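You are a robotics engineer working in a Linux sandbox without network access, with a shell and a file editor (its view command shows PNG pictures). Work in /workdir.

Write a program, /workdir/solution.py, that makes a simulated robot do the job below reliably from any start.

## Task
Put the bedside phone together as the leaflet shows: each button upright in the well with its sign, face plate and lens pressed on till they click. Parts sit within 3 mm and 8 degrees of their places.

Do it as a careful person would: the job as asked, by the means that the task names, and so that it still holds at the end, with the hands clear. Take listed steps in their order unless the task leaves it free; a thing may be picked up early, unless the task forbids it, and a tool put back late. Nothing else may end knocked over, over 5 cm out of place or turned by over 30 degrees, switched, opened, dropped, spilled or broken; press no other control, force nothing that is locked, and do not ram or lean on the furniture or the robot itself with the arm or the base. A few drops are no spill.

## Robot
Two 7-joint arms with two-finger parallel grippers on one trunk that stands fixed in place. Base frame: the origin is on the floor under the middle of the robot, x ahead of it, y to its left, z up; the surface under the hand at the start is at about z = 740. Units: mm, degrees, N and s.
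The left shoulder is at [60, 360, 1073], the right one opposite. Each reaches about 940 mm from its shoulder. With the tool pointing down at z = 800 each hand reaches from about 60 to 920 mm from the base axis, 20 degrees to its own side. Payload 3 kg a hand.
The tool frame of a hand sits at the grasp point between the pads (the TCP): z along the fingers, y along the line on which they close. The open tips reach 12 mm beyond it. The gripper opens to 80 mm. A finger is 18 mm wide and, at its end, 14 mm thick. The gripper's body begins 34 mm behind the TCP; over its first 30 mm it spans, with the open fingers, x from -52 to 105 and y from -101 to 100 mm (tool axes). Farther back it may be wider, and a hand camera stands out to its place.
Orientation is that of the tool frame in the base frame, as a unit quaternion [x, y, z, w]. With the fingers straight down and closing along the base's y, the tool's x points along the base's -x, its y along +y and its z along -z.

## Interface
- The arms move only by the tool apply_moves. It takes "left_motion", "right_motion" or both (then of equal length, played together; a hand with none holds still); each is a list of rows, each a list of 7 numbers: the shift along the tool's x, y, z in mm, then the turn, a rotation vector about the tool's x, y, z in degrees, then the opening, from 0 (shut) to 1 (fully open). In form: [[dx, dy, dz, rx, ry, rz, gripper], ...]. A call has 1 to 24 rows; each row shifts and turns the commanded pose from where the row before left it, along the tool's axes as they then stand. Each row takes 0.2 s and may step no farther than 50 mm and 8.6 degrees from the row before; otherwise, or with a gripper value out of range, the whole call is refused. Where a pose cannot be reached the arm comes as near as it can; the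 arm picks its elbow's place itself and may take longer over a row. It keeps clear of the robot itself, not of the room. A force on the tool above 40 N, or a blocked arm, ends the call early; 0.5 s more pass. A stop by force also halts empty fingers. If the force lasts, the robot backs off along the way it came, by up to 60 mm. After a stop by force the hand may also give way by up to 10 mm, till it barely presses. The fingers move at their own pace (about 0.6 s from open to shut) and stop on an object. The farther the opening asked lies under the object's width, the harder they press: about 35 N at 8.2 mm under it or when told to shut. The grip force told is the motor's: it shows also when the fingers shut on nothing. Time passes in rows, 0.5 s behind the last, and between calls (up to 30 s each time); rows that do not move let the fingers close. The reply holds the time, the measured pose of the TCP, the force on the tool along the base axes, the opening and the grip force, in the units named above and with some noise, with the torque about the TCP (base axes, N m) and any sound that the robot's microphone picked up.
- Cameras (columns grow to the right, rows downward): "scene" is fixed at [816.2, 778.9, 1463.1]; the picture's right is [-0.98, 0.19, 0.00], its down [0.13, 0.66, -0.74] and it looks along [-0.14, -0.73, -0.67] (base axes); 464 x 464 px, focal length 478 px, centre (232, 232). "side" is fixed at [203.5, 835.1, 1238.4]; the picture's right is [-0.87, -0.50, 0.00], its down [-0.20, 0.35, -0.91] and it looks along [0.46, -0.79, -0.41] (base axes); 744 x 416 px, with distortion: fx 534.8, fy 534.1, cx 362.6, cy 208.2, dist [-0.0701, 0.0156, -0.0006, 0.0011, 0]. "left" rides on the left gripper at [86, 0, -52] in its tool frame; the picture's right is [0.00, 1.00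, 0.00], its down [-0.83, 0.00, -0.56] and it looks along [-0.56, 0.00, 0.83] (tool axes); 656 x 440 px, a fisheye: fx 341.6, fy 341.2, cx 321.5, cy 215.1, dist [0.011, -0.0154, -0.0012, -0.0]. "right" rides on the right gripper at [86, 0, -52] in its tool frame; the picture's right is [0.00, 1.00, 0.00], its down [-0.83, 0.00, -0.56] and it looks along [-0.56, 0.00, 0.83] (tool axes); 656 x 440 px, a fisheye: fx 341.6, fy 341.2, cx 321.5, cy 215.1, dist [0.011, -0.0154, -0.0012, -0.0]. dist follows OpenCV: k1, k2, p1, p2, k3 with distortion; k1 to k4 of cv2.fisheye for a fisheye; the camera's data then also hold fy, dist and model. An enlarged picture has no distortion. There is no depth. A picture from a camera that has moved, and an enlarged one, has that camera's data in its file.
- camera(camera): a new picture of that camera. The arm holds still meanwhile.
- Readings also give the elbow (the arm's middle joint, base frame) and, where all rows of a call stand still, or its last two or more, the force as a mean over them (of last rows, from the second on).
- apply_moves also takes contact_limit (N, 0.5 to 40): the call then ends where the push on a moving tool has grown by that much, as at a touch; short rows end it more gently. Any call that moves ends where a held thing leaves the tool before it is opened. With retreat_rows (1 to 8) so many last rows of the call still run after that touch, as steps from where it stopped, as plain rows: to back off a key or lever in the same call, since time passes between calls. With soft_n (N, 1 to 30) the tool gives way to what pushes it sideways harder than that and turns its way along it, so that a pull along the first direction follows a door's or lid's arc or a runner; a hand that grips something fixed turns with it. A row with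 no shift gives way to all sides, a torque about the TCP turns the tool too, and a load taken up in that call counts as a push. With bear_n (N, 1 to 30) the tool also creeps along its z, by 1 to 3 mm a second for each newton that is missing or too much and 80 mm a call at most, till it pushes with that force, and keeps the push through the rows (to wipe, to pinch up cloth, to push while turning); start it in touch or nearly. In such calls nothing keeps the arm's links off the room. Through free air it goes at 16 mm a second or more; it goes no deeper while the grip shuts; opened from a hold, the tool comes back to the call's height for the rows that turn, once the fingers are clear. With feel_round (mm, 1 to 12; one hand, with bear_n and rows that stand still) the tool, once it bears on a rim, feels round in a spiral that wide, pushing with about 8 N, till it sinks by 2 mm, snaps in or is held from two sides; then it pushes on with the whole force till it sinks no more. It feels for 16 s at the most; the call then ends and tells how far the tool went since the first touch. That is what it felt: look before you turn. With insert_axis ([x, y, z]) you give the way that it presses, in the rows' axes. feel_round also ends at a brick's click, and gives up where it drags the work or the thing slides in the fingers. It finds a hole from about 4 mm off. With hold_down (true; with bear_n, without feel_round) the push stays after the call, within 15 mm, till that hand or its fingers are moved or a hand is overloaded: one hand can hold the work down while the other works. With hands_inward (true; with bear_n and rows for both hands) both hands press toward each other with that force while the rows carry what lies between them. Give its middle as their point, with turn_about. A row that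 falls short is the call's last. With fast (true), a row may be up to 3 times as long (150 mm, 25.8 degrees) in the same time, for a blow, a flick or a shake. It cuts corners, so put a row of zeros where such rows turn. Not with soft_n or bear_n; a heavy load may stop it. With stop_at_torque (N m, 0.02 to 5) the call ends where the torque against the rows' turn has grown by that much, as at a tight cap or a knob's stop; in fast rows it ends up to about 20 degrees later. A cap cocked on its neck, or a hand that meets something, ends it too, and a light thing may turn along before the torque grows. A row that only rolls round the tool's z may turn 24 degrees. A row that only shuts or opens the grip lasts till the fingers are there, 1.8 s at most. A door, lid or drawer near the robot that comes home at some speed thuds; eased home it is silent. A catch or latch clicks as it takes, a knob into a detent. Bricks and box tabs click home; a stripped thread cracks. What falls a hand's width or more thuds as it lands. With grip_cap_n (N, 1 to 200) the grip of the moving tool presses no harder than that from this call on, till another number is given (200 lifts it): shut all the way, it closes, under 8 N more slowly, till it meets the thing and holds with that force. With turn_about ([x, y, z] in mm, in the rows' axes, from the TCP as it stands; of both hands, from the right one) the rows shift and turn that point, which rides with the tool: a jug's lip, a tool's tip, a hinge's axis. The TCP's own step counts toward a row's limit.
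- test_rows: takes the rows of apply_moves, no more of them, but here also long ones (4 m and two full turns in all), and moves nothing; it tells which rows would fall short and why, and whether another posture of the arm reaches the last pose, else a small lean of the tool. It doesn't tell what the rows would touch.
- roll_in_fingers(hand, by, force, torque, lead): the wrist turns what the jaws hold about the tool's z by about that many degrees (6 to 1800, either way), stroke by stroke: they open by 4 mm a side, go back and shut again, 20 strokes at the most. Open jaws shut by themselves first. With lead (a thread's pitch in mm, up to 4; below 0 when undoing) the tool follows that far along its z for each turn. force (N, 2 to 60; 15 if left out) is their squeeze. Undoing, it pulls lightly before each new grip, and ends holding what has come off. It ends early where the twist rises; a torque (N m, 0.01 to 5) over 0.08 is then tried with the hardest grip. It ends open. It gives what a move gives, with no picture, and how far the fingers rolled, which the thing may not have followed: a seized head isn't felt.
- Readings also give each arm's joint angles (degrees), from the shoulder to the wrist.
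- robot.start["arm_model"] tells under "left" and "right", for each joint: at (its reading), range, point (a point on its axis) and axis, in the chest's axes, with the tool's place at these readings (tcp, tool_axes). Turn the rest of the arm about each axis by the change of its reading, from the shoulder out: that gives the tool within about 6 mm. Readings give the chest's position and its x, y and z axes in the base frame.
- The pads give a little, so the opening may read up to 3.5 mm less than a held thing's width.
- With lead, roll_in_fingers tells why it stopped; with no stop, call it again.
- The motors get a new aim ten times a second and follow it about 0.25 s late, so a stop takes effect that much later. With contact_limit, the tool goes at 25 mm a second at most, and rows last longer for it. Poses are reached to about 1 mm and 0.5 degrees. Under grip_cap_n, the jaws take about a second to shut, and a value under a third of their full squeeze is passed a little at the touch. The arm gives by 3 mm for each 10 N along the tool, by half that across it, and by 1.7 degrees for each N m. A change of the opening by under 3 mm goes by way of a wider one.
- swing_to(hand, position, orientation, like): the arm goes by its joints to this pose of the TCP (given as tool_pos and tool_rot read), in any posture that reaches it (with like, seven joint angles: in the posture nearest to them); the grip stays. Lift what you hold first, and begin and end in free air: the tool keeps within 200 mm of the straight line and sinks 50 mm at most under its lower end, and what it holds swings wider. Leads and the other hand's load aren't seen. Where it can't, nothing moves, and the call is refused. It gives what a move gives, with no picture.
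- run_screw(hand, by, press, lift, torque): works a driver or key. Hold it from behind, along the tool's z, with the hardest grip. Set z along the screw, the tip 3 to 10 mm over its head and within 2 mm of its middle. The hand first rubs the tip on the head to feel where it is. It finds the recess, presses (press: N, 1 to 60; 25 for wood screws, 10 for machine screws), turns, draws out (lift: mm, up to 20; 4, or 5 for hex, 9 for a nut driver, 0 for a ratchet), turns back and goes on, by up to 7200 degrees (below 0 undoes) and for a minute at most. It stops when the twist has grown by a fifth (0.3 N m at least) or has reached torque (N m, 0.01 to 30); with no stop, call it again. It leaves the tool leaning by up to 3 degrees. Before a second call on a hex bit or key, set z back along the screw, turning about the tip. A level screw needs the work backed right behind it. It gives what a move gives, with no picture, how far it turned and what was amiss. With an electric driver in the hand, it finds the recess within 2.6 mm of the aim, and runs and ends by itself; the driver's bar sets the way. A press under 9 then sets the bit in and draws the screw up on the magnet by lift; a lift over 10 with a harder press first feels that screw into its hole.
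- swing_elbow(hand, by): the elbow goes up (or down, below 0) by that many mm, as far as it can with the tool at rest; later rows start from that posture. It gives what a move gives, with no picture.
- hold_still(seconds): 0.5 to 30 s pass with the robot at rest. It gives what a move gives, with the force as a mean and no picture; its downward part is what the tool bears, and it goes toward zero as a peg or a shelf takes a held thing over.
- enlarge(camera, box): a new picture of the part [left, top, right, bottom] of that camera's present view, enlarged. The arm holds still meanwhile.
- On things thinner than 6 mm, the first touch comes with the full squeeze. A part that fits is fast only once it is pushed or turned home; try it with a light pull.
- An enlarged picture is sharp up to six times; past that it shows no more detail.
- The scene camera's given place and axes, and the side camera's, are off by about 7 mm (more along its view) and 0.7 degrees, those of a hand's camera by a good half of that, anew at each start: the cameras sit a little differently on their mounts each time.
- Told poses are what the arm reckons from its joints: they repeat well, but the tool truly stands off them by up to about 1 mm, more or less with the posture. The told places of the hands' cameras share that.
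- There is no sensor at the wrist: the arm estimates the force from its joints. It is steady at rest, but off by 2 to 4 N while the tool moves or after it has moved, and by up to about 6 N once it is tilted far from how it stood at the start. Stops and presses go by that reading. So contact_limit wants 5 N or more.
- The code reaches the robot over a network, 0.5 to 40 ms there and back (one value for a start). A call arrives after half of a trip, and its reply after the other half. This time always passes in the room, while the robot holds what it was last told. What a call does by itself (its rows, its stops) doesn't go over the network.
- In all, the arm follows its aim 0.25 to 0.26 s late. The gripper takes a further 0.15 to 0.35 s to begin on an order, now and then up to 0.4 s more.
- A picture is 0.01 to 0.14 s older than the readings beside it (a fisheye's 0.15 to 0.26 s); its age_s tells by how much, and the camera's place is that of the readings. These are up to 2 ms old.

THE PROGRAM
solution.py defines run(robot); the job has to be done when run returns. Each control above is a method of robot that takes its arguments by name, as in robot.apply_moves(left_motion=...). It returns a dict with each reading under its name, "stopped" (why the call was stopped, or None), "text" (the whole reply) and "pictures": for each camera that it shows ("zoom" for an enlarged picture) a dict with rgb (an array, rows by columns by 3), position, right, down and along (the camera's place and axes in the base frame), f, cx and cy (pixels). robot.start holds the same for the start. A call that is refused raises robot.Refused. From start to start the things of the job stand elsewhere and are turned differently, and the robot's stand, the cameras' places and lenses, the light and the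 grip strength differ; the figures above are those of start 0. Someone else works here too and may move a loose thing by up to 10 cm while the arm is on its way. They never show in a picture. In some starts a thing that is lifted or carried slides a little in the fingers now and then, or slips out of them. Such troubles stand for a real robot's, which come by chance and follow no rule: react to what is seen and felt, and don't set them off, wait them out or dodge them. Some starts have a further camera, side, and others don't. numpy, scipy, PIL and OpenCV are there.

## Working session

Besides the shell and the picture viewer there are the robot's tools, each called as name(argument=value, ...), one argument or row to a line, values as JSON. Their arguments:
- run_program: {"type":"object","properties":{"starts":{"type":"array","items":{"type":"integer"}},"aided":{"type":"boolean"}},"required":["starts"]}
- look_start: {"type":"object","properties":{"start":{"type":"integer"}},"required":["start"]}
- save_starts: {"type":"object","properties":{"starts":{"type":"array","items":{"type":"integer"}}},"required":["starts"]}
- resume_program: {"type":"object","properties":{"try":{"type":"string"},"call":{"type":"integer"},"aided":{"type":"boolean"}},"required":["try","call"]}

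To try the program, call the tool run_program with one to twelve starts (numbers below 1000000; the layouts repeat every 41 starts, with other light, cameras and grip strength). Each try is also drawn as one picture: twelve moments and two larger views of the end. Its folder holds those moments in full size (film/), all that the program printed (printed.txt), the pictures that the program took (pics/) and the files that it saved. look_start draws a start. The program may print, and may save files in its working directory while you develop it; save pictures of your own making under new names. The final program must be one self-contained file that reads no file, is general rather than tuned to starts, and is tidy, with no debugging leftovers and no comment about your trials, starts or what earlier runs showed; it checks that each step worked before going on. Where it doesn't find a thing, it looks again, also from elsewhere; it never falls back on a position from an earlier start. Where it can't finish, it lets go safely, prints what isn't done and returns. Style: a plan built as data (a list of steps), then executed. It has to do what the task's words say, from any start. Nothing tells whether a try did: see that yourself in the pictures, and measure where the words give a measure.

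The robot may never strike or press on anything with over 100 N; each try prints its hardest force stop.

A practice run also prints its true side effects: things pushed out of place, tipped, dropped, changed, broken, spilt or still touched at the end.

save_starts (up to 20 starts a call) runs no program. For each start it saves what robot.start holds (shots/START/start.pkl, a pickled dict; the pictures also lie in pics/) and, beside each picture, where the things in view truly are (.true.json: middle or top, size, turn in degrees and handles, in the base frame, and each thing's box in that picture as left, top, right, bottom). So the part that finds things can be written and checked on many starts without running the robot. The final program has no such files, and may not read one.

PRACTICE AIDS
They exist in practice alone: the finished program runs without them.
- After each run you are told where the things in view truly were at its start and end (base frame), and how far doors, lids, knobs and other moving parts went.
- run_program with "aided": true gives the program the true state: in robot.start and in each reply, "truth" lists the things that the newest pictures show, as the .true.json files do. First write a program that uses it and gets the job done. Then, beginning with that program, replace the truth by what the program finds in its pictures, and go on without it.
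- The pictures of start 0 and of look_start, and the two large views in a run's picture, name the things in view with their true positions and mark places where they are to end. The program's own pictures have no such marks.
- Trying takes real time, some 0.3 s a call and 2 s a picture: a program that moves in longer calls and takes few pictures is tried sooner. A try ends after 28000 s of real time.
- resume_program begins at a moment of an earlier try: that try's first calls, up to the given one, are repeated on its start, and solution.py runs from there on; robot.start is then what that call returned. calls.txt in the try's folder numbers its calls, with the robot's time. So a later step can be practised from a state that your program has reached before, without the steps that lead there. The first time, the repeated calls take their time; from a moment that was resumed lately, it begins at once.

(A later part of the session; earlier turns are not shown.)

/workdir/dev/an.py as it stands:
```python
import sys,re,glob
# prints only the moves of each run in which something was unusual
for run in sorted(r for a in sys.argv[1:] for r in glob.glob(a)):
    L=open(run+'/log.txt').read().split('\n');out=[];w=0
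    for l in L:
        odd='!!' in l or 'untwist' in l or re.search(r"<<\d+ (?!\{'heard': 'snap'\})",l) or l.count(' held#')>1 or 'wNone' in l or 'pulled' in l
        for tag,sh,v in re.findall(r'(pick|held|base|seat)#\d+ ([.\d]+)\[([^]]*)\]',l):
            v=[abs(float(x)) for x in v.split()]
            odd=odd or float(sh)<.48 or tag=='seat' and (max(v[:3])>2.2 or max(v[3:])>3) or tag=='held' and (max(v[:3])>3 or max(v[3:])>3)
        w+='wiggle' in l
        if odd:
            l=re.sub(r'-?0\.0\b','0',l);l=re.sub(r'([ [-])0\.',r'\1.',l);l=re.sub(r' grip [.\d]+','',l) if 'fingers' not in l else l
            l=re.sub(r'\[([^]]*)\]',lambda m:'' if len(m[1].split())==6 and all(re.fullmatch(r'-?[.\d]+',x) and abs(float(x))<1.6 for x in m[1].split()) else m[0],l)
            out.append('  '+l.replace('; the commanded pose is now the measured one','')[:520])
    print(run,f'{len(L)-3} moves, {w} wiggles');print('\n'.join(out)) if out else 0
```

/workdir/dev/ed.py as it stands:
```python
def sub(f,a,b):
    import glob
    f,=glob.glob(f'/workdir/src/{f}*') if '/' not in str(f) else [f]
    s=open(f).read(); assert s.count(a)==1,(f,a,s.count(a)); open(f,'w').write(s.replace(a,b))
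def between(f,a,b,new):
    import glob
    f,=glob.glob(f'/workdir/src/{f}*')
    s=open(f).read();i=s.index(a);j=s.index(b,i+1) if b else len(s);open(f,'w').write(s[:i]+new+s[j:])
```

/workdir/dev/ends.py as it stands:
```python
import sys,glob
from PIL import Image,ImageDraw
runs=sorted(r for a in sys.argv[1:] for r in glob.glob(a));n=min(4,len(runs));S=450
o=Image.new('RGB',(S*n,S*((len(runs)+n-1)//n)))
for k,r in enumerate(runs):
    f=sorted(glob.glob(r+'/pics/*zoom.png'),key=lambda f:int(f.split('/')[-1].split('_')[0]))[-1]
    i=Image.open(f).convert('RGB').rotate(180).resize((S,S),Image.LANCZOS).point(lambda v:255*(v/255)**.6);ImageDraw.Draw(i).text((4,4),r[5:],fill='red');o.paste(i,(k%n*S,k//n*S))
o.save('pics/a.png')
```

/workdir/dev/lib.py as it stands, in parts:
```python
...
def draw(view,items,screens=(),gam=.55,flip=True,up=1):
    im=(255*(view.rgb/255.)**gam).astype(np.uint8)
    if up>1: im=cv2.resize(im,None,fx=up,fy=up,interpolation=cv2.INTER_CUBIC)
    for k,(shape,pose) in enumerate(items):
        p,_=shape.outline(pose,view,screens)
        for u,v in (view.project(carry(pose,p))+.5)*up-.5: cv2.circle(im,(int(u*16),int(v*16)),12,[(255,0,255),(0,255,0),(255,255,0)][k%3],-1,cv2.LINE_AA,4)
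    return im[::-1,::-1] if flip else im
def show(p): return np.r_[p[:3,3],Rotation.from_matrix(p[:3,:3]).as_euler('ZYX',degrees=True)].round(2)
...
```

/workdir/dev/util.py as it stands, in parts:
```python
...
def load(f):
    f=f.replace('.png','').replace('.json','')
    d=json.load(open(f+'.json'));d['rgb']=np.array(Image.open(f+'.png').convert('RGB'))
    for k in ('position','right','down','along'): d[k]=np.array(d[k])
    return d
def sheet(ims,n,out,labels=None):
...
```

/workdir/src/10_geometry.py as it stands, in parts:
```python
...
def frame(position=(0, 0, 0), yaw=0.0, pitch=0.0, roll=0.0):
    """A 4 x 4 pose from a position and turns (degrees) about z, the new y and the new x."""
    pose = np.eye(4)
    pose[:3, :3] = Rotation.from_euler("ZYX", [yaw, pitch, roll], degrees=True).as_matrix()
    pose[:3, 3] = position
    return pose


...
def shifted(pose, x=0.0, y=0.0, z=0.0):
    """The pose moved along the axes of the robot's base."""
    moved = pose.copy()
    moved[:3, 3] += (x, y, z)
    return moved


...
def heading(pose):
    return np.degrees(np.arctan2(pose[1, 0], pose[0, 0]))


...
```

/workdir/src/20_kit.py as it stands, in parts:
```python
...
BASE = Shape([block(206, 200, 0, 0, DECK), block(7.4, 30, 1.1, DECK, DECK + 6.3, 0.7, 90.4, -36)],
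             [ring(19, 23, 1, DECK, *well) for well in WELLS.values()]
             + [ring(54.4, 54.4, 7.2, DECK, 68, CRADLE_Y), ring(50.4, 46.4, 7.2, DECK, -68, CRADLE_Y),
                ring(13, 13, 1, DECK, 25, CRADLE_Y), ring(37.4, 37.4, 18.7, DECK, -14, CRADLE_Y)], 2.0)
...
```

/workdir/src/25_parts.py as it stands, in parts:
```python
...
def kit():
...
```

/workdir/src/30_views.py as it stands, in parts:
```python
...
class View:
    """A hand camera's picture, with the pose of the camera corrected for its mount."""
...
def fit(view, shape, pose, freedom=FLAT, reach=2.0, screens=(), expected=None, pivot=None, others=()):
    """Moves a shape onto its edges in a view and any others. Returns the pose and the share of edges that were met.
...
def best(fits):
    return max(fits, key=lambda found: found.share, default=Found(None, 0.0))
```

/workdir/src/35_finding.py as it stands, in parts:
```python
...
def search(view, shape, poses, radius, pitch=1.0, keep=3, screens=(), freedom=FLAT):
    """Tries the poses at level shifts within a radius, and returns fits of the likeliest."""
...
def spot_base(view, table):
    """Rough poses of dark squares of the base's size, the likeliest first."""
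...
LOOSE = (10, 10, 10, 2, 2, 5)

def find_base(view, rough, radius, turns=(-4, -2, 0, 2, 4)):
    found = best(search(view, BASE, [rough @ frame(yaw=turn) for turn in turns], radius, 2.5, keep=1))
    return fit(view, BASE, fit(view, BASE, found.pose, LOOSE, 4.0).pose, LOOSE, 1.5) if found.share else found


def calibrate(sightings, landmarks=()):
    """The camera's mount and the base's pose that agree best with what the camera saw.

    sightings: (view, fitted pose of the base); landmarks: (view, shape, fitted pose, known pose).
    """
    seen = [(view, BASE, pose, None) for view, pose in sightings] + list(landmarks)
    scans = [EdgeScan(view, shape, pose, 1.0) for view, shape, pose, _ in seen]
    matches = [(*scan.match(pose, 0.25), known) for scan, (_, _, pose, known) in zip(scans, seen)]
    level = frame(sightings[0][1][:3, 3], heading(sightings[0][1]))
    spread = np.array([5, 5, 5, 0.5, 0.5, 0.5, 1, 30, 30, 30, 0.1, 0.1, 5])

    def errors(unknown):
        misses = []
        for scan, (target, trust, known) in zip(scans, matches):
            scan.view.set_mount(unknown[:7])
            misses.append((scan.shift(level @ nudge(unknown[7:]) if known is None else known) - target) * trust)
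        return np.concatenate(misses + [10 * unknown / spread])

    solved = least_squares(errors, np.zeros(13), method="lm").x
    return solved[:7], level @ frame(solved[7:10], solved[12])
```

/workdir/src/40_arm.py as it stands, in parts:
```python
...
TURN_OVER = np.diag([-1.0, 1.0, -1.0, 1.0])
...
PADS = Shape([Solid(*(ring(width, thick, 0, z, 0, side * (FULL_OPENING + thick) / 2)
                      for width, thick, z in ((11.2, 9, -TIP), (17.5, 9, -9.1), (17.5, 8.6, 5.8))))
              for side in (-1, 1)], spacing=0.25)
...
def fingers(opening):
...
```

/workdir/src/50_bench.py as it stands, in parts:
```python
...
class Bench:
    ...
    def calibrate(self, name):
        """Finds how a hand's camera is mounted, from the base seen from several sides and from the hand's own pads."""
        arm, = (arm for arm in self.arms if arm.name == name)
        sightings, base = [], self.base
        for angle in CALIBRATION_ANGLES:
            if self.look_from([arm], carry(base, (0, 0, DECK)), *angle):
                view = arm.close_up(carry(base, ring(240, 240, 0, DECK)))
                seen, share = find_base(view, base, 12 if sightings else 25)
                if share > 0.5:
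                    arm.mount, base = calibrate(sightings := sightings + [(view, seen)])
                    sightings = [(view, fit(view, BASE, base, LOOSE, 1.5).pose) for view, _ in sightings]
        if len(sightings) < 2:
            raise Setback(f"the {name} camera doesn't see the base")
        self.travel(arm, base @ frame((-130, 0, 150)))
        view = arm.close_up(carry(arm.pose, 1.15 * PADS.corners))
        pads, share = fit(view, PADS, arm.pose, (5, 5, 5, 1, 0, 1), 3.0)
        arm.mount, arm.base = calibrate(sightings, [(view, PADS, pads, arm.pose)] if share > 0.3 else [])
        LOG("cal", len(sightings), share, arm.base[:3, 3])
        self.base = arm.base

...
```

```bash
cd /workdir; python dev/an.py 'runs/024_*'; cat runs/024_start51/log.txt; python dev/ends.py 'runs/024_*'; ls runs/024_start51/pics | head -40; head -c 300 runs/022_start51/log.txt
```

```text
runs/024_start100 23 moves, 1 wiggles
  7 @200 l [0 0] w19 pick#39 .42[4.3 -7.6 -.6 0 0 .5] grip .00 !! the fingers didn't get it rebase .63 n:7.77
  lens @323 l [180 30] w37.8 pick#86 .84 held#87 .77 base#88 .45 <<333 {'heard': 'snap'}>> down 0 [-.9 -.1 -.7] seat#89 .85
runs/024_start51 0 moves, 0 wiggles
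   cal 4 .18 [775.8 19.1 735.6] !! the right camera doesn't see the base !! the right camera doesn't see the base !! the right camera doesn't see the base !! the right camera doesn't see the base
runs/024_start52 21 moves, 2 wiggles
  5 @158 r [-174 -28] wNone STAGE[-90 -165] pick#28 .77 down 0 [.1 0 .7] n:5.69
  lens @295 l [180 10] w37.8 pick#80 .91 held#81 .84[-1.3 .1 .3 0 -1.6 0] base#82 .47[-1.6 -.6 -.4 0 -.2 -.1] follow [-1.5 -.4 -.1] <<305 {'heard': 'snap'}>> down 0 [-.2 .3 .7] seat#83 .88
  handset @337 l [0 0] w38 pick#94 .65 held#95 .69 base#96 .55[1.9 .9 .5 -.1 0 .4] follow [2.4 .9 .4] down 0 [.3 -.1 .1] seat#97 .56 confirm  seat#98 .70 seat#99 .76[-1.8 -1.0 -.5 -.3 .3 -1.0] seat#100 .45
runs/024_start56 29 moves, 4 wiggles
  3 @62 r [180 0] w19 STAGE[-195 -225] pick#0 .91 held#1 .92 down 0 [.8 .6 .4] seat#2 .81 pulled [-23.7 0 -.3] follow [-23.6 0 -.2] rebase .85
runs/024_start59 21 moves, 3 wiggles
  handset @353 l [180 -10] w38 pick#96 .72 held#97 .58 base#98 .56 down 0 [-.3 .2 -.2] seat#99 .63 confirm  seat#100 .68 seat#101 .80 seat#102 .47
runs/024_start92 23 moves, 1 wiggles
  sounder @312 l [-120 -10] w36 pick#89 .87 held#90 .80 base#91 .47[-1.6 -.6 0 0 -.1 -.1] down 0 [.1 .4 .8] seat#92 .83
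  plunger @326 l [-0 -10] w12 pick#93 .88[-1.6 -.9 -.7 0 0 -1.0] held#94 .69[-.7 2.5 1.0 7.0 .4 0] base#95 .76 down 0 [-.2 -.2 1.8] seat#96 .83 confirm  seat#97 .78 seat#98 .65
runs/024_start93 22 moves, 4 wiggles
  5 @154 r [-174 -28] wNone STAGE[-180 -330] pick#28 .78 down 0 [-.4 0 .9] untwist False n:5.67
  * @237 l [-90 20] w15 pick#49 .26[2.0 8.0 0 0 0 -3.1] !! it isn't where it was rebase .58 n:*.73
runs/024_start97 29 moves, 1 wiggles
  3 @59 r [-180 0] w19 STAGE[-195 -225] pick#0 .92 held#1 .87 down 0 [.4 .4 0] seat#2 .78 pulled [-24.2 .7 .4] follow [-24.3 .6 0] rebase .83
  blue @134 l [180 30] w19 pick#17 .32[-7.9 1.1 -.9 0 0 5.0] !! it isn't where it was rebase .77 n:blue.73
  # @349 r [180 10] w19 pick#75 .89 held#76 .92 base#77 .56 down 8.00 [.1 .2 8.9] wiggle [0 .2 7.6] seat#78 .52 confirm  seat#79 .59 seat#80 .65 seat#81 .63 seat#82 .63 seat#83 .61 seat#84 .61 seat#85 .46 seat#86 .61 seat#87 .51 seat#88 .40 seat#89 .59 seat#90 .57 seat#91 .61 seat#92 .54 seat#93 .57 seat#94 .81
  lens @401 l [180 30] w37.8 pick#102 .80[-2.3 1.1 -.9 0 0 -.2] held#103 .79 base#104 .47 <<411 {'heard': 'snap'}>> down 0 [.2 .2 .5] seat#105 .88[-1.6 .6 .4 -.1 -.4 -.2]
  handset @454 l [0 0] w38 pick#119 .64 held#120 .70 base#121 .53 down 0 [-.3 .1 .5] seat#122 .60 confirm  seat#123 .67 seat#124 .79[-2.0 .7 -1.2 -.2 .6 -.5] seat#125 .46
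 cal 4 0.18 [775.8 19.1 735.6] !! the right camera doesn't see the base !! the right camera doesn't see the base !! the right camera doesn't see the base !! the right camera doesn't see the base
end @48
000_left.json
000_left.png
000_right.json
000_right.png
000_scene.json
000_scene.png
000_side.json
000_side.png
003_left.json
003_left.png
004_zoom.json
004_zoom.png
007_zoom.json
007_zoom.png
009_zoom.json
009_zoom.png
012_zoom.json
012_zoom.png
015_zoom.json
015_zoom.png
017_zoom.json
017_zoom.png
021_zoom.json
021_zoom.png
024_zoom.json
024_zoom.png
026_zoom.json
026_zoom.png
029_zoom.json
029_zoom.png
031_zoom.json
031_zoom.png
034_zoom.json
034_zoom.png
036_zoom.json
036_zoom.png
039_zoom.json
039_zoom.png
041_zoom.json
041_zoom.png
 leaflet 0.76 [151.4 -19.6 0.0 0.0 0.0 1.8] pull 0
red @74 r [180 30] w19 pick#0 0.85[-1.5 1.7 0.0 0.0 0.0 0.9] grip 17.70 held#1 0.75[-0.1 -0.9 0.3 0.1 0.4 0.1] base#2 0.75[-0.0 0.0 0.4 0.0 -0.0 -0.1] down 0 [-0.3 -0.2 -0.2] seat#3 0.83[-0.2 0.4 0.4 0.0 0.1 0.1]
green @87 r [180 30] w19 pick#4 0.83
```

View /workdir/pics/a.png

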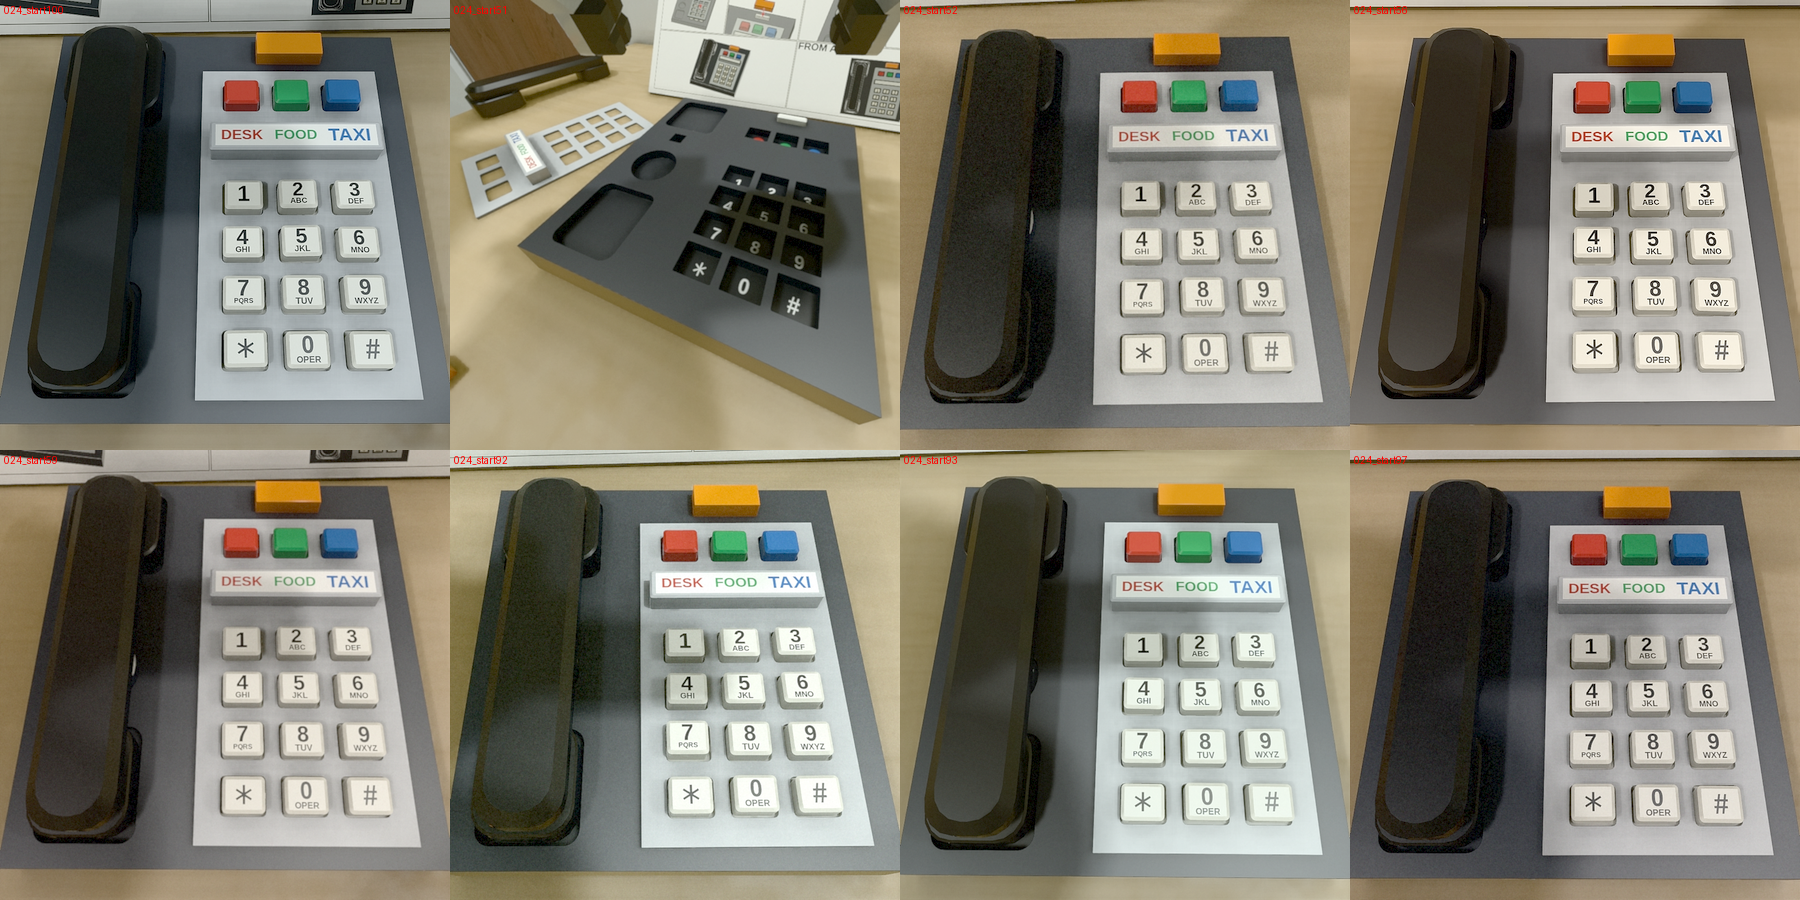

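```bash
cd /workdir; cat dev/util.py | head -30; for r in runs/024_*; do head -c 100 $r/log.txt; echo; done; cat > dev/c1.py <<'E'
from lib import *
from PIL import Image
def pic(run,n):
    f=glob.glob(f'{run}/pics/{n:03d}_*.png')[0];j=json.load(open(f[:-3]+'json'));j['rgb']=np.array(Image.open(f).convert('RGB'));return j
if __name__=='__main__':
    run='runs/024_start51'
    print(json.load(open(run+'/pics/004_zoom.json')))
    v=View(pic(run,3));r=spot_base(v,740)[0];print(show(r))
    b,s=find_base(View(pic(run,4)),r,35);print(show(b),s)
    base=frame(b[:3,3],heading(b));ims=[];mount=np.zeros(7);S=[]
    for n in (7,9,12,15):
        v=View(pic(run,n),mount);seen,s=find_base(v,base,12 if S else 25);print(n,show(seen),s)
        ims.append(cv2.resize(draw(v,[(BASE,seen)]),(490,490)))
        if s>.5:
            mount,base=calibrate(S:=S+[(v,seen)]);S=[(v,fit(v,BASE,base,LOOSE,1.5).pose) for v,_ in S];print(mount,show(base))
    ims.append(cv2.resize(draw(View(pic(run,17),mount),[]),(490,490)))
    for n in (21,24,26):
        v=View(pic(run,n));seen,s=find_base(v,base,25);print(n,show(seen),s)
        ims.append(cv2.resize(draw(v,[(BASE,seen)]),(490,490)))
    sheet(ims,4,'pics/a.png')
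E
python dev/c1.py
```

```text
import numpy as np, cv2, json, pickle
from PIL import Image
def project(pic,P):
    P=np.asarray(P,float)-np.asarray(pic['position'])
    x=P@np.asarray(pic['right']);y=P@np.asarray(pic['down']);z=P@np.asarray(pic['along'])
    fy=pic.get('fy',pic['f'])
    if pic.get('model')=='fisheye':
        r=np.hypot(x,y)+1e-9;t=np.arctan2(r,z);k=pic['dist'];t2=t*t
        s=t*(1+t2*(k[0]+t2*(k[1]+t2*(k[2]+t2*k[3]))))/r
        s=np.where(t<1.3,s,1e3)
        a,b=x*s,y*s
    else:
        z=np.maximum(z,1e-3);a,b=x/z,y/z
        if 'dist' in pic:
            k=pic['dist'];r2=a*a+b*b;s=1+r2*(k[0]+r2*(k[1]+r2*k[4]))
            a,b=a*s+2*k[2]*a*b+k[3]*(r2+2*a*a),b*s+k[2]*(r2+2*b*b)+2*k[3]*a*b
    return np.stack([pic['f']*a+pic['cx'],fy*b+pic['cy']],-1)
def ortho(pic,x0,x1,y0,y1,z,res):
    xs=np.arange(x1,x0,-res);ys=np.arange(y1,y0,-res)
    X,Y=np.meshgrid(xs,ys,indexing='ij')
    uv=project(pic,np.stack([X,Y,np.full_like(X,z,dtype=float)],-1)).astype(np.float32)
    return cv2.remap(pic['rgb'],uv[...,0],uv[...,1],cv2.INTER_CUBIC)
def load(f):
    f=f.replace('.png','').replace('.json','')
    d=json.load(open(f+'.json'));d['rgb']=np.array(Image.open(f+'.png').convert('RGB'))
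    for k in ('position','right','down','along'): d[k]=np.array(d[k])
    return d
def sheet(ims,n,out,labels=None):
    h=max(i.shape[0] for i in ims);w=max(i.shape[1] for i in ims)
    W=np.zeros((h*((len(ims)+n-1)//n),w*n,3),np.uint8)
 cal 4 0.54 [775.4 70.3 739.4] cal 4 0.52 [775.1 70.4 740.0] leaflet 0.68 [127.6 14.0 1.2] large 0.3
 cal 4 0.18 [775.8 19.1 735.6] !! the right camera doesn't see the base !! the right camera doesn't 
 cal 4 0.47 [674.6 120.4 739.5] cal 4 0.44 [676.2 119.6 739.7] leaflet 0.69 [156.9 -0.2 2.5] large 0
 cal 4 0.57 [826.2 120.6 738.9] cal 4 0.52 [825.0 120.3 740.5] leaflet 0.73 [126.7 -17.3 0.4] large 
 cal 4 0.45 [776.4 69.3 739.6] cal 4 0.43 [775.0 70.3 739.7] leaflet 0.67 [129.6 13.0 1.3] large 0.7
 cal 4 0.48 [776.5 19.9 739.5] cal 4 0.51 [774.8 20.9 740.2] leaflet 0.71 [151.9 -21.5 1.9] large 0.
 cal 4 0.50 [674.4 119.2 739.2] cal 4 0.48 [674.2 120.4 739.2] leaflet 0.70 [158.3 2.4 2.3] large 0.
 cal 4 0.50 [825.1 120.7 739.3] cal 4 0.52 [824.0 120.6 740.2] leaflet 0.61 [126.9 -16.0 0.5] large 
{'position': [438.9, 78.5, 1168.7], 'right': [-0.0046, 1.0, -0.0022], 'down': [0.8734, 0.0051, 0.4869], 'along': [0.4869, 0.0004, -0.8734], 'f': 984.8, 'cx': 475.0, 'cy': 160.6, 'age_s': 0.194}
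[770.  16. 740.   0.   0.   0.]
[779.48  16.46 737.18  -0.32  -0.25   0.02] 0.8367951585190466
7 [779.41  18.42 737.4   -0.28  -0.42   0.04] 0.8431680423394302
[ 0.    0.02  0.01  0.12 -0.01 -0.    0.02] [778.64  18.39 737.28  -0.28   0.     0.  ]
9 [774.52  16.22 735.52  -0.26  -0.15  -0.21] 0.785917433390247
[ 0.98 -2.03 -1.36  0.27 -0.02 -0.03  0.15] [775.94  19.23 735.67  -0.26   0.     0.  ]
12 [775.95  18.64 735.09  -0.29   0.12  -0.08] 0.7995317578190336
[ 0.91 -1.45 -1.06  0.38 -0.05  0.01  0.06] [775.86  19.01 735.47  -0.32   0.     0.  ]
15 [775.92  19.38 735.67  -0.32   0.04   0.29] 0.7493375006538082
[ 0.35 -1.56 -1.03  0.35  0.06 -0.08 -0.01] [775.83  19.08 735.62  -0.21   0.     0.  ]
21 [770.62  22.26 744.5    0.14   0.17  -1.97] 0.4404318805643658
24 [777.44  14.95 736.97  -0.72  -1.59  -2.08] 0.2650662823638673
26 [781.03  14.38 738.71   0.74  -1.49   0.03] 0.22795213575509093
```

View /workdir/pics/a.png

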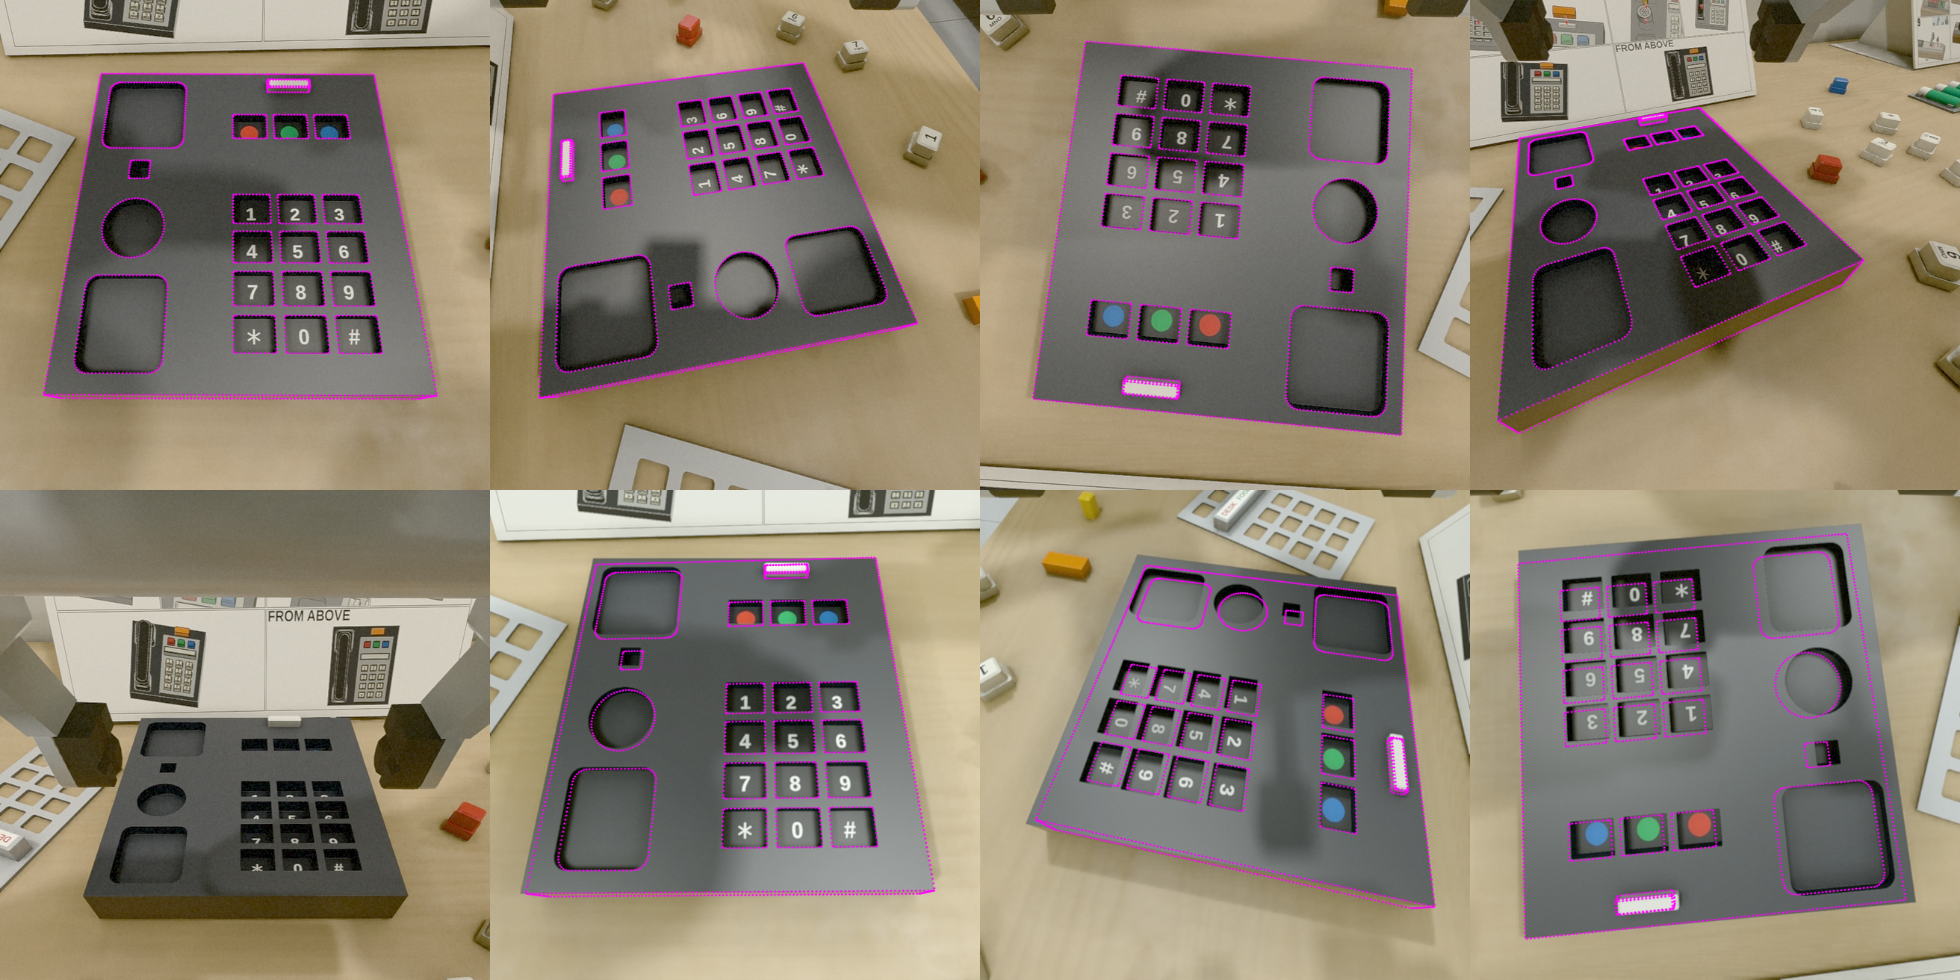

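```bash
cd /workdir; cat dev/ed.py; cat > /tmp/e.py <<'E'
import sys;sys.path.insert(0,'dev')
from ed import *
between('35','def find_base(view','def calibrate(sightings','''def find_base(view, rough, radius):
    """The fit of the bare base near a rough pose, in a view that may be off in height too."""
    starts = [found.pose for rise in range(-12, 13, 6) for found in
              search(view, BASE, [rough @ frame((0, 0, rise), turn) for turn in range(-4, 5, 2)], radius, 2.5, 1)]
    return best(fit(view, BASE, fit(view, BASE, start, LOOSE, 4.0).pose, LOOSE, 1.5) for start in starts)


''')
sub('50','''pads, share = fit(view, PADS, arm.pose, (5, 5, 5, 1, 0, 1), 3.0)''','''pads, share = best(fit(view, PADS, shifted(arm.pose, z=z), (5, 5, 5, 1, 0, 1), 3.0) for z in range(-8, 9, 2))''')
E
python /tmp/e.py; grep -n "def find_base(view" -A8 src/35_finding.py; nproc
cat > dev/c2.py <<'E'
from c1 import *
import time,multiprocessing as mp
cv2.setNumThreads(1)
def one(run):
    out=run
    C=pickle.load(open(run+'/calls.pkl','rb'));Z=[(n,r) for n,k,r in C if k=='enlarge']
    def hand(r,a):
        t=frame(r[a+'_tool_pos']);t[:3,:3]=Rotation.from_quat(r[a+'_tool_rot']).as_matrix();return t@TURN_OVER
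    cam=[n for n,k,r in C if k=='camera'][0]
    r=spot_base(View(pic(run,cam)),740)[0];t=time.time();b,s=find_base(View(pic(run,Z[0][0])),r,35);out+=f' {s:.2f} {time.time()-t:.1f}s'
    base=frame(b[:3,3],heading(b))
    for a,zs in (('left',Z[1:6]),('right',Z[6:11])):
        mount=np.zeros(7);S=[];out+=' |'
        for n,_ in zs[:4]:
            v=View(pic(run,n),mount);seen,s=find_base(v,base,12 if S else 25);out+=f' {s:.2f}'
            if s>.5:
                mount,base=calibrate(S:=S+[(v,seen)]);S=[(v,fit(v,BASE,base,LOOSE,1.5).pose) for v,_ in S]
        n=zs[4][0];H=hand([r for m,k,r in C if m<n and k=='apply_moves'][-1],a);view=View(pic(run,n),mount)
        F=[fit(view, PADS, shifted(H, z=z), (5, 5, 5, 1, 0, 1), 3.0) for z in range(-8, 9, 2)]
        pads,share=best(F);out+=f' pads {share:.2f} ({F[4].share:.2f}) n={sum(norm((f.pose-pads)[:3,3])<.5 for f in F)} {(pads-H)[:3,3].round(1)} 2nd {max([f.share for f in F if norm((f.pose-pads)[:3,3])>.7],default=0):.2f}'
        mount,base=calibrate(S,[(view,PADS,pads,H)] if share>.3 else []);out+=f' z {base[2,3]:.1f}'
    return out
if __name__=='__main__':
    with mp.Pool() as p:
        for o in p.map(one,sorted(glob.glob('runs/02[24]_*'))): print(o[5:])
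E
OMP_NUM_THREADS=1 python dev/c2.py
```

```text
def sub(f,a,b):
    import glob
    f,=glob.glob(f'/workdir/src/{f}*') if '/' not in str(f) else [f]
    s=open(f).read(); assert s.count(a)==1,(f,a,s.count(a)); open(f,'w').write(s.replace(a,b))
def between(f,a,b,new):
    import glob
    f,=glob.glob(f'/workdir/src/{f}*')
    s=open(f).read();i=s.index(a);j=s.index(b,i+1) if b else len(s);open(f,'w').write(s[:i]+new+s[j:])
64:def find_base(view, rough, radius):
65-    """The fit of the bare base near a rough pose, in a view that may be off in height too."""
66-    starts = [found.pose for rise in range(-12, 13, 6) for found in
67-              search(view, BASE, [rough @ frame((0, 0, rise), turn) for turn in range(-4, 5, 2)], radius, 2.5, 1)]
68-    return best(fit(view, BASE, fit(view, BASE, start, LOOSE, 4.0).pose, LOOSE, 1.5) for start in starts)
69-
70-
71-def calibrate(sightings, landmarks=()):
72-    """The camera's mount and the base's pose that agree best with what the camera saw.
2multiprocessing.pool.RemoteTraceback: 
"""
Traceback (most recent call last):
  File "/workdir/dev/c2.py", line 15, in one
    v=View(pic(run,n),mount);seen,s=find_base(v,base,12 if S else 25);out+=f' {s:.2f}'
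           ~~~^^^^^^^
  File "/workdir/dev/c1.py", line 4, in pic
    f=glob.glob(f'{run}/pics/{n:03d}_*.png')[0];j=json.load(open(f[:-3]+'json'));j['rgb']=np.array(Image.open(f).convert('RGB'));return j
      ~~~~~~~~~~~~~~~~~~~~~~~~~~~~~~~~~~~~~~^^^
IndexError: list index out of range
"""

The above exception was the direct cause of the following exception:

Traceback (most recent call last):
  File "/workdir/dev/c2.py", line 25, in <module>
    for o in p.map(one,sorted(glob.glob('runs/02[24]_*'))): print(o[5:])
             ~~~~~^^^^^^^^^^^^^^^^^^^^^^^^^^^^^^^^^^^^^^^^
IndexError: list index out of range
```

```bash
cd /workdir; for r in runs/02[24]_*; do echo $r $(ls $r/pics/*.png | wc -l) $(ls $r/pics/*.png | head -18 | xargs -n1 basename | cut -c1-3 | tr '\n' ' '); done; df -h /workdir | tail -1
```

```text
runs/022_start43 105 000 000 000 000 003 004 007 009 012 015 017 021 024 026 029 031 033 036
runs/022_start45 117 000 000 000 000 003 004 007 009 012 015 017 021 024 026 029 031 033 036
runs/022_start49 127 000 000 000 000 003 004 007 009 012 015 017 021 024 026 029 031 033 036
runs/022_start50 115 000 000 000 000 003 004 007 009 012 015 017 021 024 026 029 031 033 036
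runs/022_start51 129 000 000 000 000 003 004 007 009 012 015 017 021 024 026 029 031 033 036
runs/022_start52 122 000 000 000 000 003 004 007 009 012 015 017 021 024 026 029 031 033 036
runs/022_start56 182 000 000 000 000 003 004 007 009 012 015 017 021 024 026 029 031 033 036
runs/022_start59 129 000 000 000 000 003 004 007 009 012 015 017 021 024 026 029 031 033 036
runs/024_start100 119 000 000 000 000 003 004 007 009 012 015 017 021 024 026 029 031 033 036
runs/024_start51 27 000 000 000 000 003 004 007 009 012 015 017 021 024 026 029 031 034 036
runs/024_start52 118 000 000 000 000 003 004 007 009 012 015 017 021 024 026 029 031 033 036
runs/024_start56 136 000 000 000 000 003 004 007 009 012 015 017 021 024 026 029 031 033 036
runs/024_start59 120 000 000 000 000 003 004 007 009 012 015 017 021 024 026 029 031 033 036
runs/024_start92 115 000 000 000 000 003 004 007 009 012 015 017 021 024 026 029 031 033 036
runs/024_start93 116 000 000 000 000 003 004 007 009 012 015 017 021 024 026 029 031 033 036
runs/024_start97 135 000 000 000 000 004 005 007 010 012 015 017 021 024 026 029 031 033 036
/dev/vda        252G  7.9G   74G  10% /
```

```bash
cd /workdir; python - <<'E'
import pickle
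for r in ('022_start43','024_start97'):
    C=pickle.load(open(f'runs/{r}/calls.pkl','rb'));print([(n,k[:3]) for n,k,_ in C[:20]])
E
```

```text
[(1, 'app'), (2, 'app'), (3, 'cam'), (4, 'enl'), (5, 'app'), (6, 'enl'), (7, 'app'), (8, 'enl'), (9, 'app'), (10, 'enl'), (11, 'app'), (12, 'enl'), (13, 'app'), (14, 'enl'), (15, 'app'), (16, 'app'), (17, 'enl'), (18, 'app'), (19, 'enl'), (20, 'app')]
[(1, 'app'), (2, 'app'), (3, 'cam'), (4, 'enl'), (5, 'app'), (6, 'enl'), (7, 'app'), (8, 'enl'), (9, 'app'), (10, 'enl'), (11, 'app'), (12, 'enl'), (13, 'app'), (14, 'enl'), (15, 'app'), (16, 'app'), (17, 'enl'), (18, 'app'), (19, 'enl'), (20, 'app')]
```

```bash
cd /workdir; python - <<'E'
import sys;sys.path.insert(0,'dev')
from ed import *
sub('dev/c2.py',"    def hand(r,a):","""    files=sorted(int(f.split('/')[-1].split('_')[0]) for f in glob.glob(run+'/pics/*.png'))[4:]
    num=dict(zip([n for n,k,r in C if k in('camera','enlarge')],files));pic=lambda run,n: pic0(run,num[n])
    def hand(r,a):""")
sub('dev/c2.py',"import time,","pic0=pic\nimport time,")
E
OMP_NUM_THREADS=1 python dev/c2.py
```

```text
022_start43 0.72 0.8s | 0.73 0.69 0.70 0.70 pads 0.42 (0.40) n=2 [-0.3  0.2 -2.6] 2nd 0.40 z 739.2 | 0.82 0.75 0.81 0.77 pads 0.50 (0.50) n=2 [-0.8 -0.8 -0.4] 2nd 0.28 z 740.3
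022_start45 0.71 0.8s | 0.78 0.73 0.75 0.73 pads 0.49 (0.49) n=3 [ 0.3 -0.8 -2.3] 2nd 0.24 z 738.9 | 0.83 0.71 0.77 0.72 pads 0.48 (0.48) n=2 [ 0.7  0.1 -0.2] 2nd 0.30 z 738.9
022_start49 0.84 0.9s | 0.85 0.85 0.81 0.82 pads 0.47 (0.47) n=2 [ 1.4  0.3 -1.8] 2nd 0.27 z 739.4 | 0.83 0.80 0.79 0.75 pads 0.48 (0.48) n=2 [-0.5  0.3 -0.8] 2nd 0.31 z 739.3
022_start50 0.84 0.8s | 0.86 0.77 0.81 0.78 pads 0.49 (0.49) n=3 [-0.2  0.9 -2.1] 2nd 0.28 z 739.8 | 0.85 0.83 0.81 0.79 pads 0.52 (0.52) n=3 [-0.5 -0.1 -0.1] 2nd 0.30 z 740.0
022_start51 0.83 0.8s | 0.85 0.78 0.80 0.75 pads 0.49 (0.49) n=3 [ 0.2 -1.1 -2.5] 2nd 0.24 z 737.7 | 0.79 0.72 0.78 0.70 pads 0.49 (0.49) n=2 [-0.3  0.7  0.4] 2nd 0.39 z 739.8
022_start52 0.83 0.8s | 0.86 0.78 0.80 0.75 pads 0.48 (0.48) n=3 [-0.7  0.4 -2.1] 2nd 0.25 z 739.4 | 0.71 0.64 0.73 0.63 pads 0.44 (0.44) n=2 [ 1.  -0.2  0. ] 2nd 0.28 z 739.5
022_start56 0.87 0.8s | 0.81 0.84 0.82 0.81 pads 0.57 (0.57) n=3 [ 0.9 -0.  -2.7] 2nd 0.30 z 738.9 | 0.83 0.81 0.82 0.79 pads 0.52 (0.52) n=2 [ 0.3  1.  -0.1] 2nd 0.41 z 740.1
022_start59 0.77 0.8s | 0.78 0.78 0.80 0.71 pads 0.45 (0.45) n=2 [ 0.9 -0.1 -1. ] 2nd 0.36 z 739.4 | 0.72 0.73 0.75 0.68 pads 0.43 (0.43) n=2 [-1.   0.2 -0.5] 2nd 0.38 z 739.8
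024_start100 0.86 0.8s | 0.86 0.79 0.82 0.80 pads 0.54 (0.54) n=2 [ 0.7 -0.3 -1.7] 2nd 0.25 z 739.4 | 0.82 0.80 0.82 0.76 pads 0.52 (0.52) n=2 [0.1 0.8 0.3] 2nd 0.32 z 740.0
024_start51 0.84 0.8s | 0.84 0.79 0.80 0.75 pads 0.49 (0.18) n=2 [ 0.1 -1.2 -3.1] 2nd 0.26 z 737.7 | 0.79 0.74 0.80 0.70 pads 0.00 (0.00) n=1 [ 0.  0. -8.] 2nd 0.00 z 739.7
024_start52 0.83 0.8s | 0.86 0.78 0.80 0.75 pads 0.47 (0.47) n=3 [-0.5  0.6 -2. ] 2nd 0.25 z 739.5 | 0.70 0.65 0.74 0.63 pads 0.44 (0.44) n=2 [ 0.8 -0.5 -0.7] 2nd 0.28 z 739.7
024_start56 0.87 0.8s | 0.81 0.84 0.82 0.81 pads 0.57 (0.57) n=3 [ 1.  -0.  -2.8] 2nd 0.27 z 738.9 | 0.83 0.81 0.82 0.79 pads 0.52 (0.52) n=3 [1.  0.7 1.2] 2nd 0.28 z 740.5
024_start59 0.77 0.8s | 0.79 0.78 0.80 0.72 pads 0.45 (0.45) n=2 [ 1.2 -0.2 -0.7] 2nd 0.26 z 739.6 | 0.72 0.73 0.75 0.68 pads 0.43 (0.43) n=2 [-1.   0.3 -0.7] 2nd 0.32 z 739.7
024_start92 0.84 0.8s | 0.84 0.76 0.82 0.75 pads 0.48 (0.48) n=2 [ 1.6  0.2 -2. ] 2nd 0.26 z 739.5 | 0.85 0.84 0.82 0.76 pads 0.51 (0.51) n=2 [0.4 1.  0.5] 2nd 0.35 z 740.2
024_start93 0.84 0.8s | 0.85 0.77 0.80 0.77 pads 0.50 (0.50) n=3 [ 0.3  0.1 -2.1] 2nd 0.26 z 739.2 | 0.77 0.71 0.75 0.68 pads 0.48 (0.48) n=3 [-1.4  0.4  0.1] 2nd 0.24 z 739.2
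024_start97 0.85 0.8s | 0.81 0.80 0.83 0.79 pads 0.50 (0.50) n=2 [ 0.6 -0.1 -1.7] 2nd 0.28 z 739.3 | 0.80 0.77 0.83 0.76 pads 0.52 (0.52) n=2 [-0.9  0.4  0.2] 2nd 0.29 z 740.2
```

```bash
cd /workdir; cat > dev/v.py <<'E'
from lib import *
# usage: v.py run idx... : draws logged fits
run=sys.argv[1];P=pickle.load(open(run+'/log.pkl','rb'))[0];parts=kit();ims=[];lab=[]
for a in sys.argv[2:]:
    i=int(a.rstrip('r'));tag,name,pic,m,pose,hand,op,exp=P[i]
    j=i
    while P[j][2] is None: j-=1
    for pic in (P[j][2] if tag=='fallen' else [P[j][2]]):
        v=View(pic,m);sh=BASE if tag=='base' else parts[name].shape
        ims.append(cv2.resize(draw(v,[] if a[-1]=='r' or pose is None else [(sh,pose)],[] if tag=='fallen' else [(fingers(round(op)),hand,1)],gam=.6),(400,400),interpolation=cv2.INTER_AREA));lab.append(f'{i} {tag} {name}')
sheet(ims,min(4,len(ims)),'pics/a.png',lab)
E
python dev/v.py runs/023_start41 26 71 72 74 77 76 80 81; python - <<'E'
import re,glob,collections,numpy as np
D=collections.defaultdict(list)
for f in glob.glob('/workdir/runs/02[0124]_*/log.txt'):
    for l in open(f):
        n=l.split(' @')[0];n=n if n in('face plate','lens','sounder','plunger','handset') else 'col' if n.isalpha() else 'key'
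        l=l.split('confirm')[0]
        for tag,sh in re.findall(r'(pick|held|base|seat)#\d+ ([.\d]+)',l): D[tag,n].append(float(sh))
for k in sorted(D): print(k,len(D[k]),np.sort(D[k])[:9],np.median(D[k]))
E
```

```text
('base', 'col') 78 [0.52 0.58 0.6  0.6  0.61 0.61 0.62 0.62 0.62] 0.75
('base', 'face plate') 20 [0.53 0.55 0.57 0.57 0.59 0.62 0.64 0.64 0.67] 0.725
('base', 'handset') 19 [0.47 0.51 0.53 0.53 0.55 0.56 0.59 0.61 0.61] 0.65
('base', 'key') 257 [0.53 0.53 0.55 0.56 0.57 0.57 0.57 0.58 0.58] 0.82
('base', 'lens') 19 [0.45 0.47 0.47 0.48 0.48 0.49 0.51 0.52 0.53] 0.56
('base', 'plunger') 19 [0.67 0.7  0.7  0.73 0.76 0.76 0.77 0.79 0.89] 0.89
('base', 'sounder') 19 [0.47 0.67 0.72 0.72 0.73 0.73 0.75 0.75 0.76] 0.76
('held', 'col') 96 [0.55 0.56 0.6  0.62 0.62 0.62 0.63 0.65 0.66] 0.77
('held', 'face plate') 29 [0.56 0.6  0.62 0.63 0.64 0.64 0.65 0.65 0.67] 0.69
('held', 'handset') 22 [0.53 0.57 0.58 0.58 0.59 0.6  0.61 0.64 0.66] 0.69
('held', 'key') 272 [0.57 0.61 0.62 0.65 0.65 0.65 0.66 0.67 0.67] 0.8
('held', 'lens') 26 [0.74 0.76 0.77 0.78 0.79 0.82 0.82 0.82 0.83] 0.845
('held', 'plunger') 19 [0.69 0.83 0.85 0.85 0.86 0.87 0.87 0.87 0.88] 0.89
('held', 'sounder') 19 [0.72 0.73 0.77 0.78 0.78 0.79 0.8  0.8  0.82] 0.83
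('pick', 'col') 95 [0.28 0.32 0.32 0.73 0.76 0.76 0.77 0.77 0.78] 0.84
('pick', 'face plate') 29 [0.42 0.42 0.57 0.59 0.59 0.63 0.63 0.67 0.69] 0.73
('pick', 'handset') 21 [0.51 0.52 0.53 0.54 0.55 0.6  0.61 0.61 0.62] 0.65
('pick', 'key') 282 [0.26 0.26 0.31 0.42 0.69 0.72 0.72 0.74 0.75] 0.87
('pick', 'lens') 26 [0.65 0.73 0.77 0.77 0.79 0.8  0.8  0.8  0.81] 0.87
('pick', 'plunger') 19 [0.75 0.76 0.78 0.8  0.82 0.83 0.84 0.86 0.86] 0.86
('pick', 'sounder') 19 [0.78 0.78 0.78 0.8  0.82 0.82 0.82 0.82 0.83] 0.86
('seat', 'col') 86 [0.51 0.54 0.66 0.69 0.7  0.72 0.73 0.73 0.74] 0.81
('seat', 'face plate') 28 [0.53 0.57 0.6  0.61 0.61 0.63 0.63 0.64 0.64] 0.665
('seat', 'handset') 20 [0.26 0.53 0.53 0.55 0.56 0.56 0.59 0.59 0.6 ] 0.615
('seat', 'key') 271 [0.49 0.52 0.53 0.58 0.58 0.61 0.67 0.69 0.72] 0.83
('seat', 'lens') 26 [0.75 0.8  0.81 0.81 0.83 0.83 0.83 0.84 0.84] 0.875
('seat', 'plunger') 19 [0.75 0.78 0.79 0.79 0.81 0.83 0.84 0.84 0.85] 0.86
('seat', 'sounder') 19 [0.78 0.8  0.83 0.84 0.84 0.85 0.85 0.85 0.86] 0.86
```

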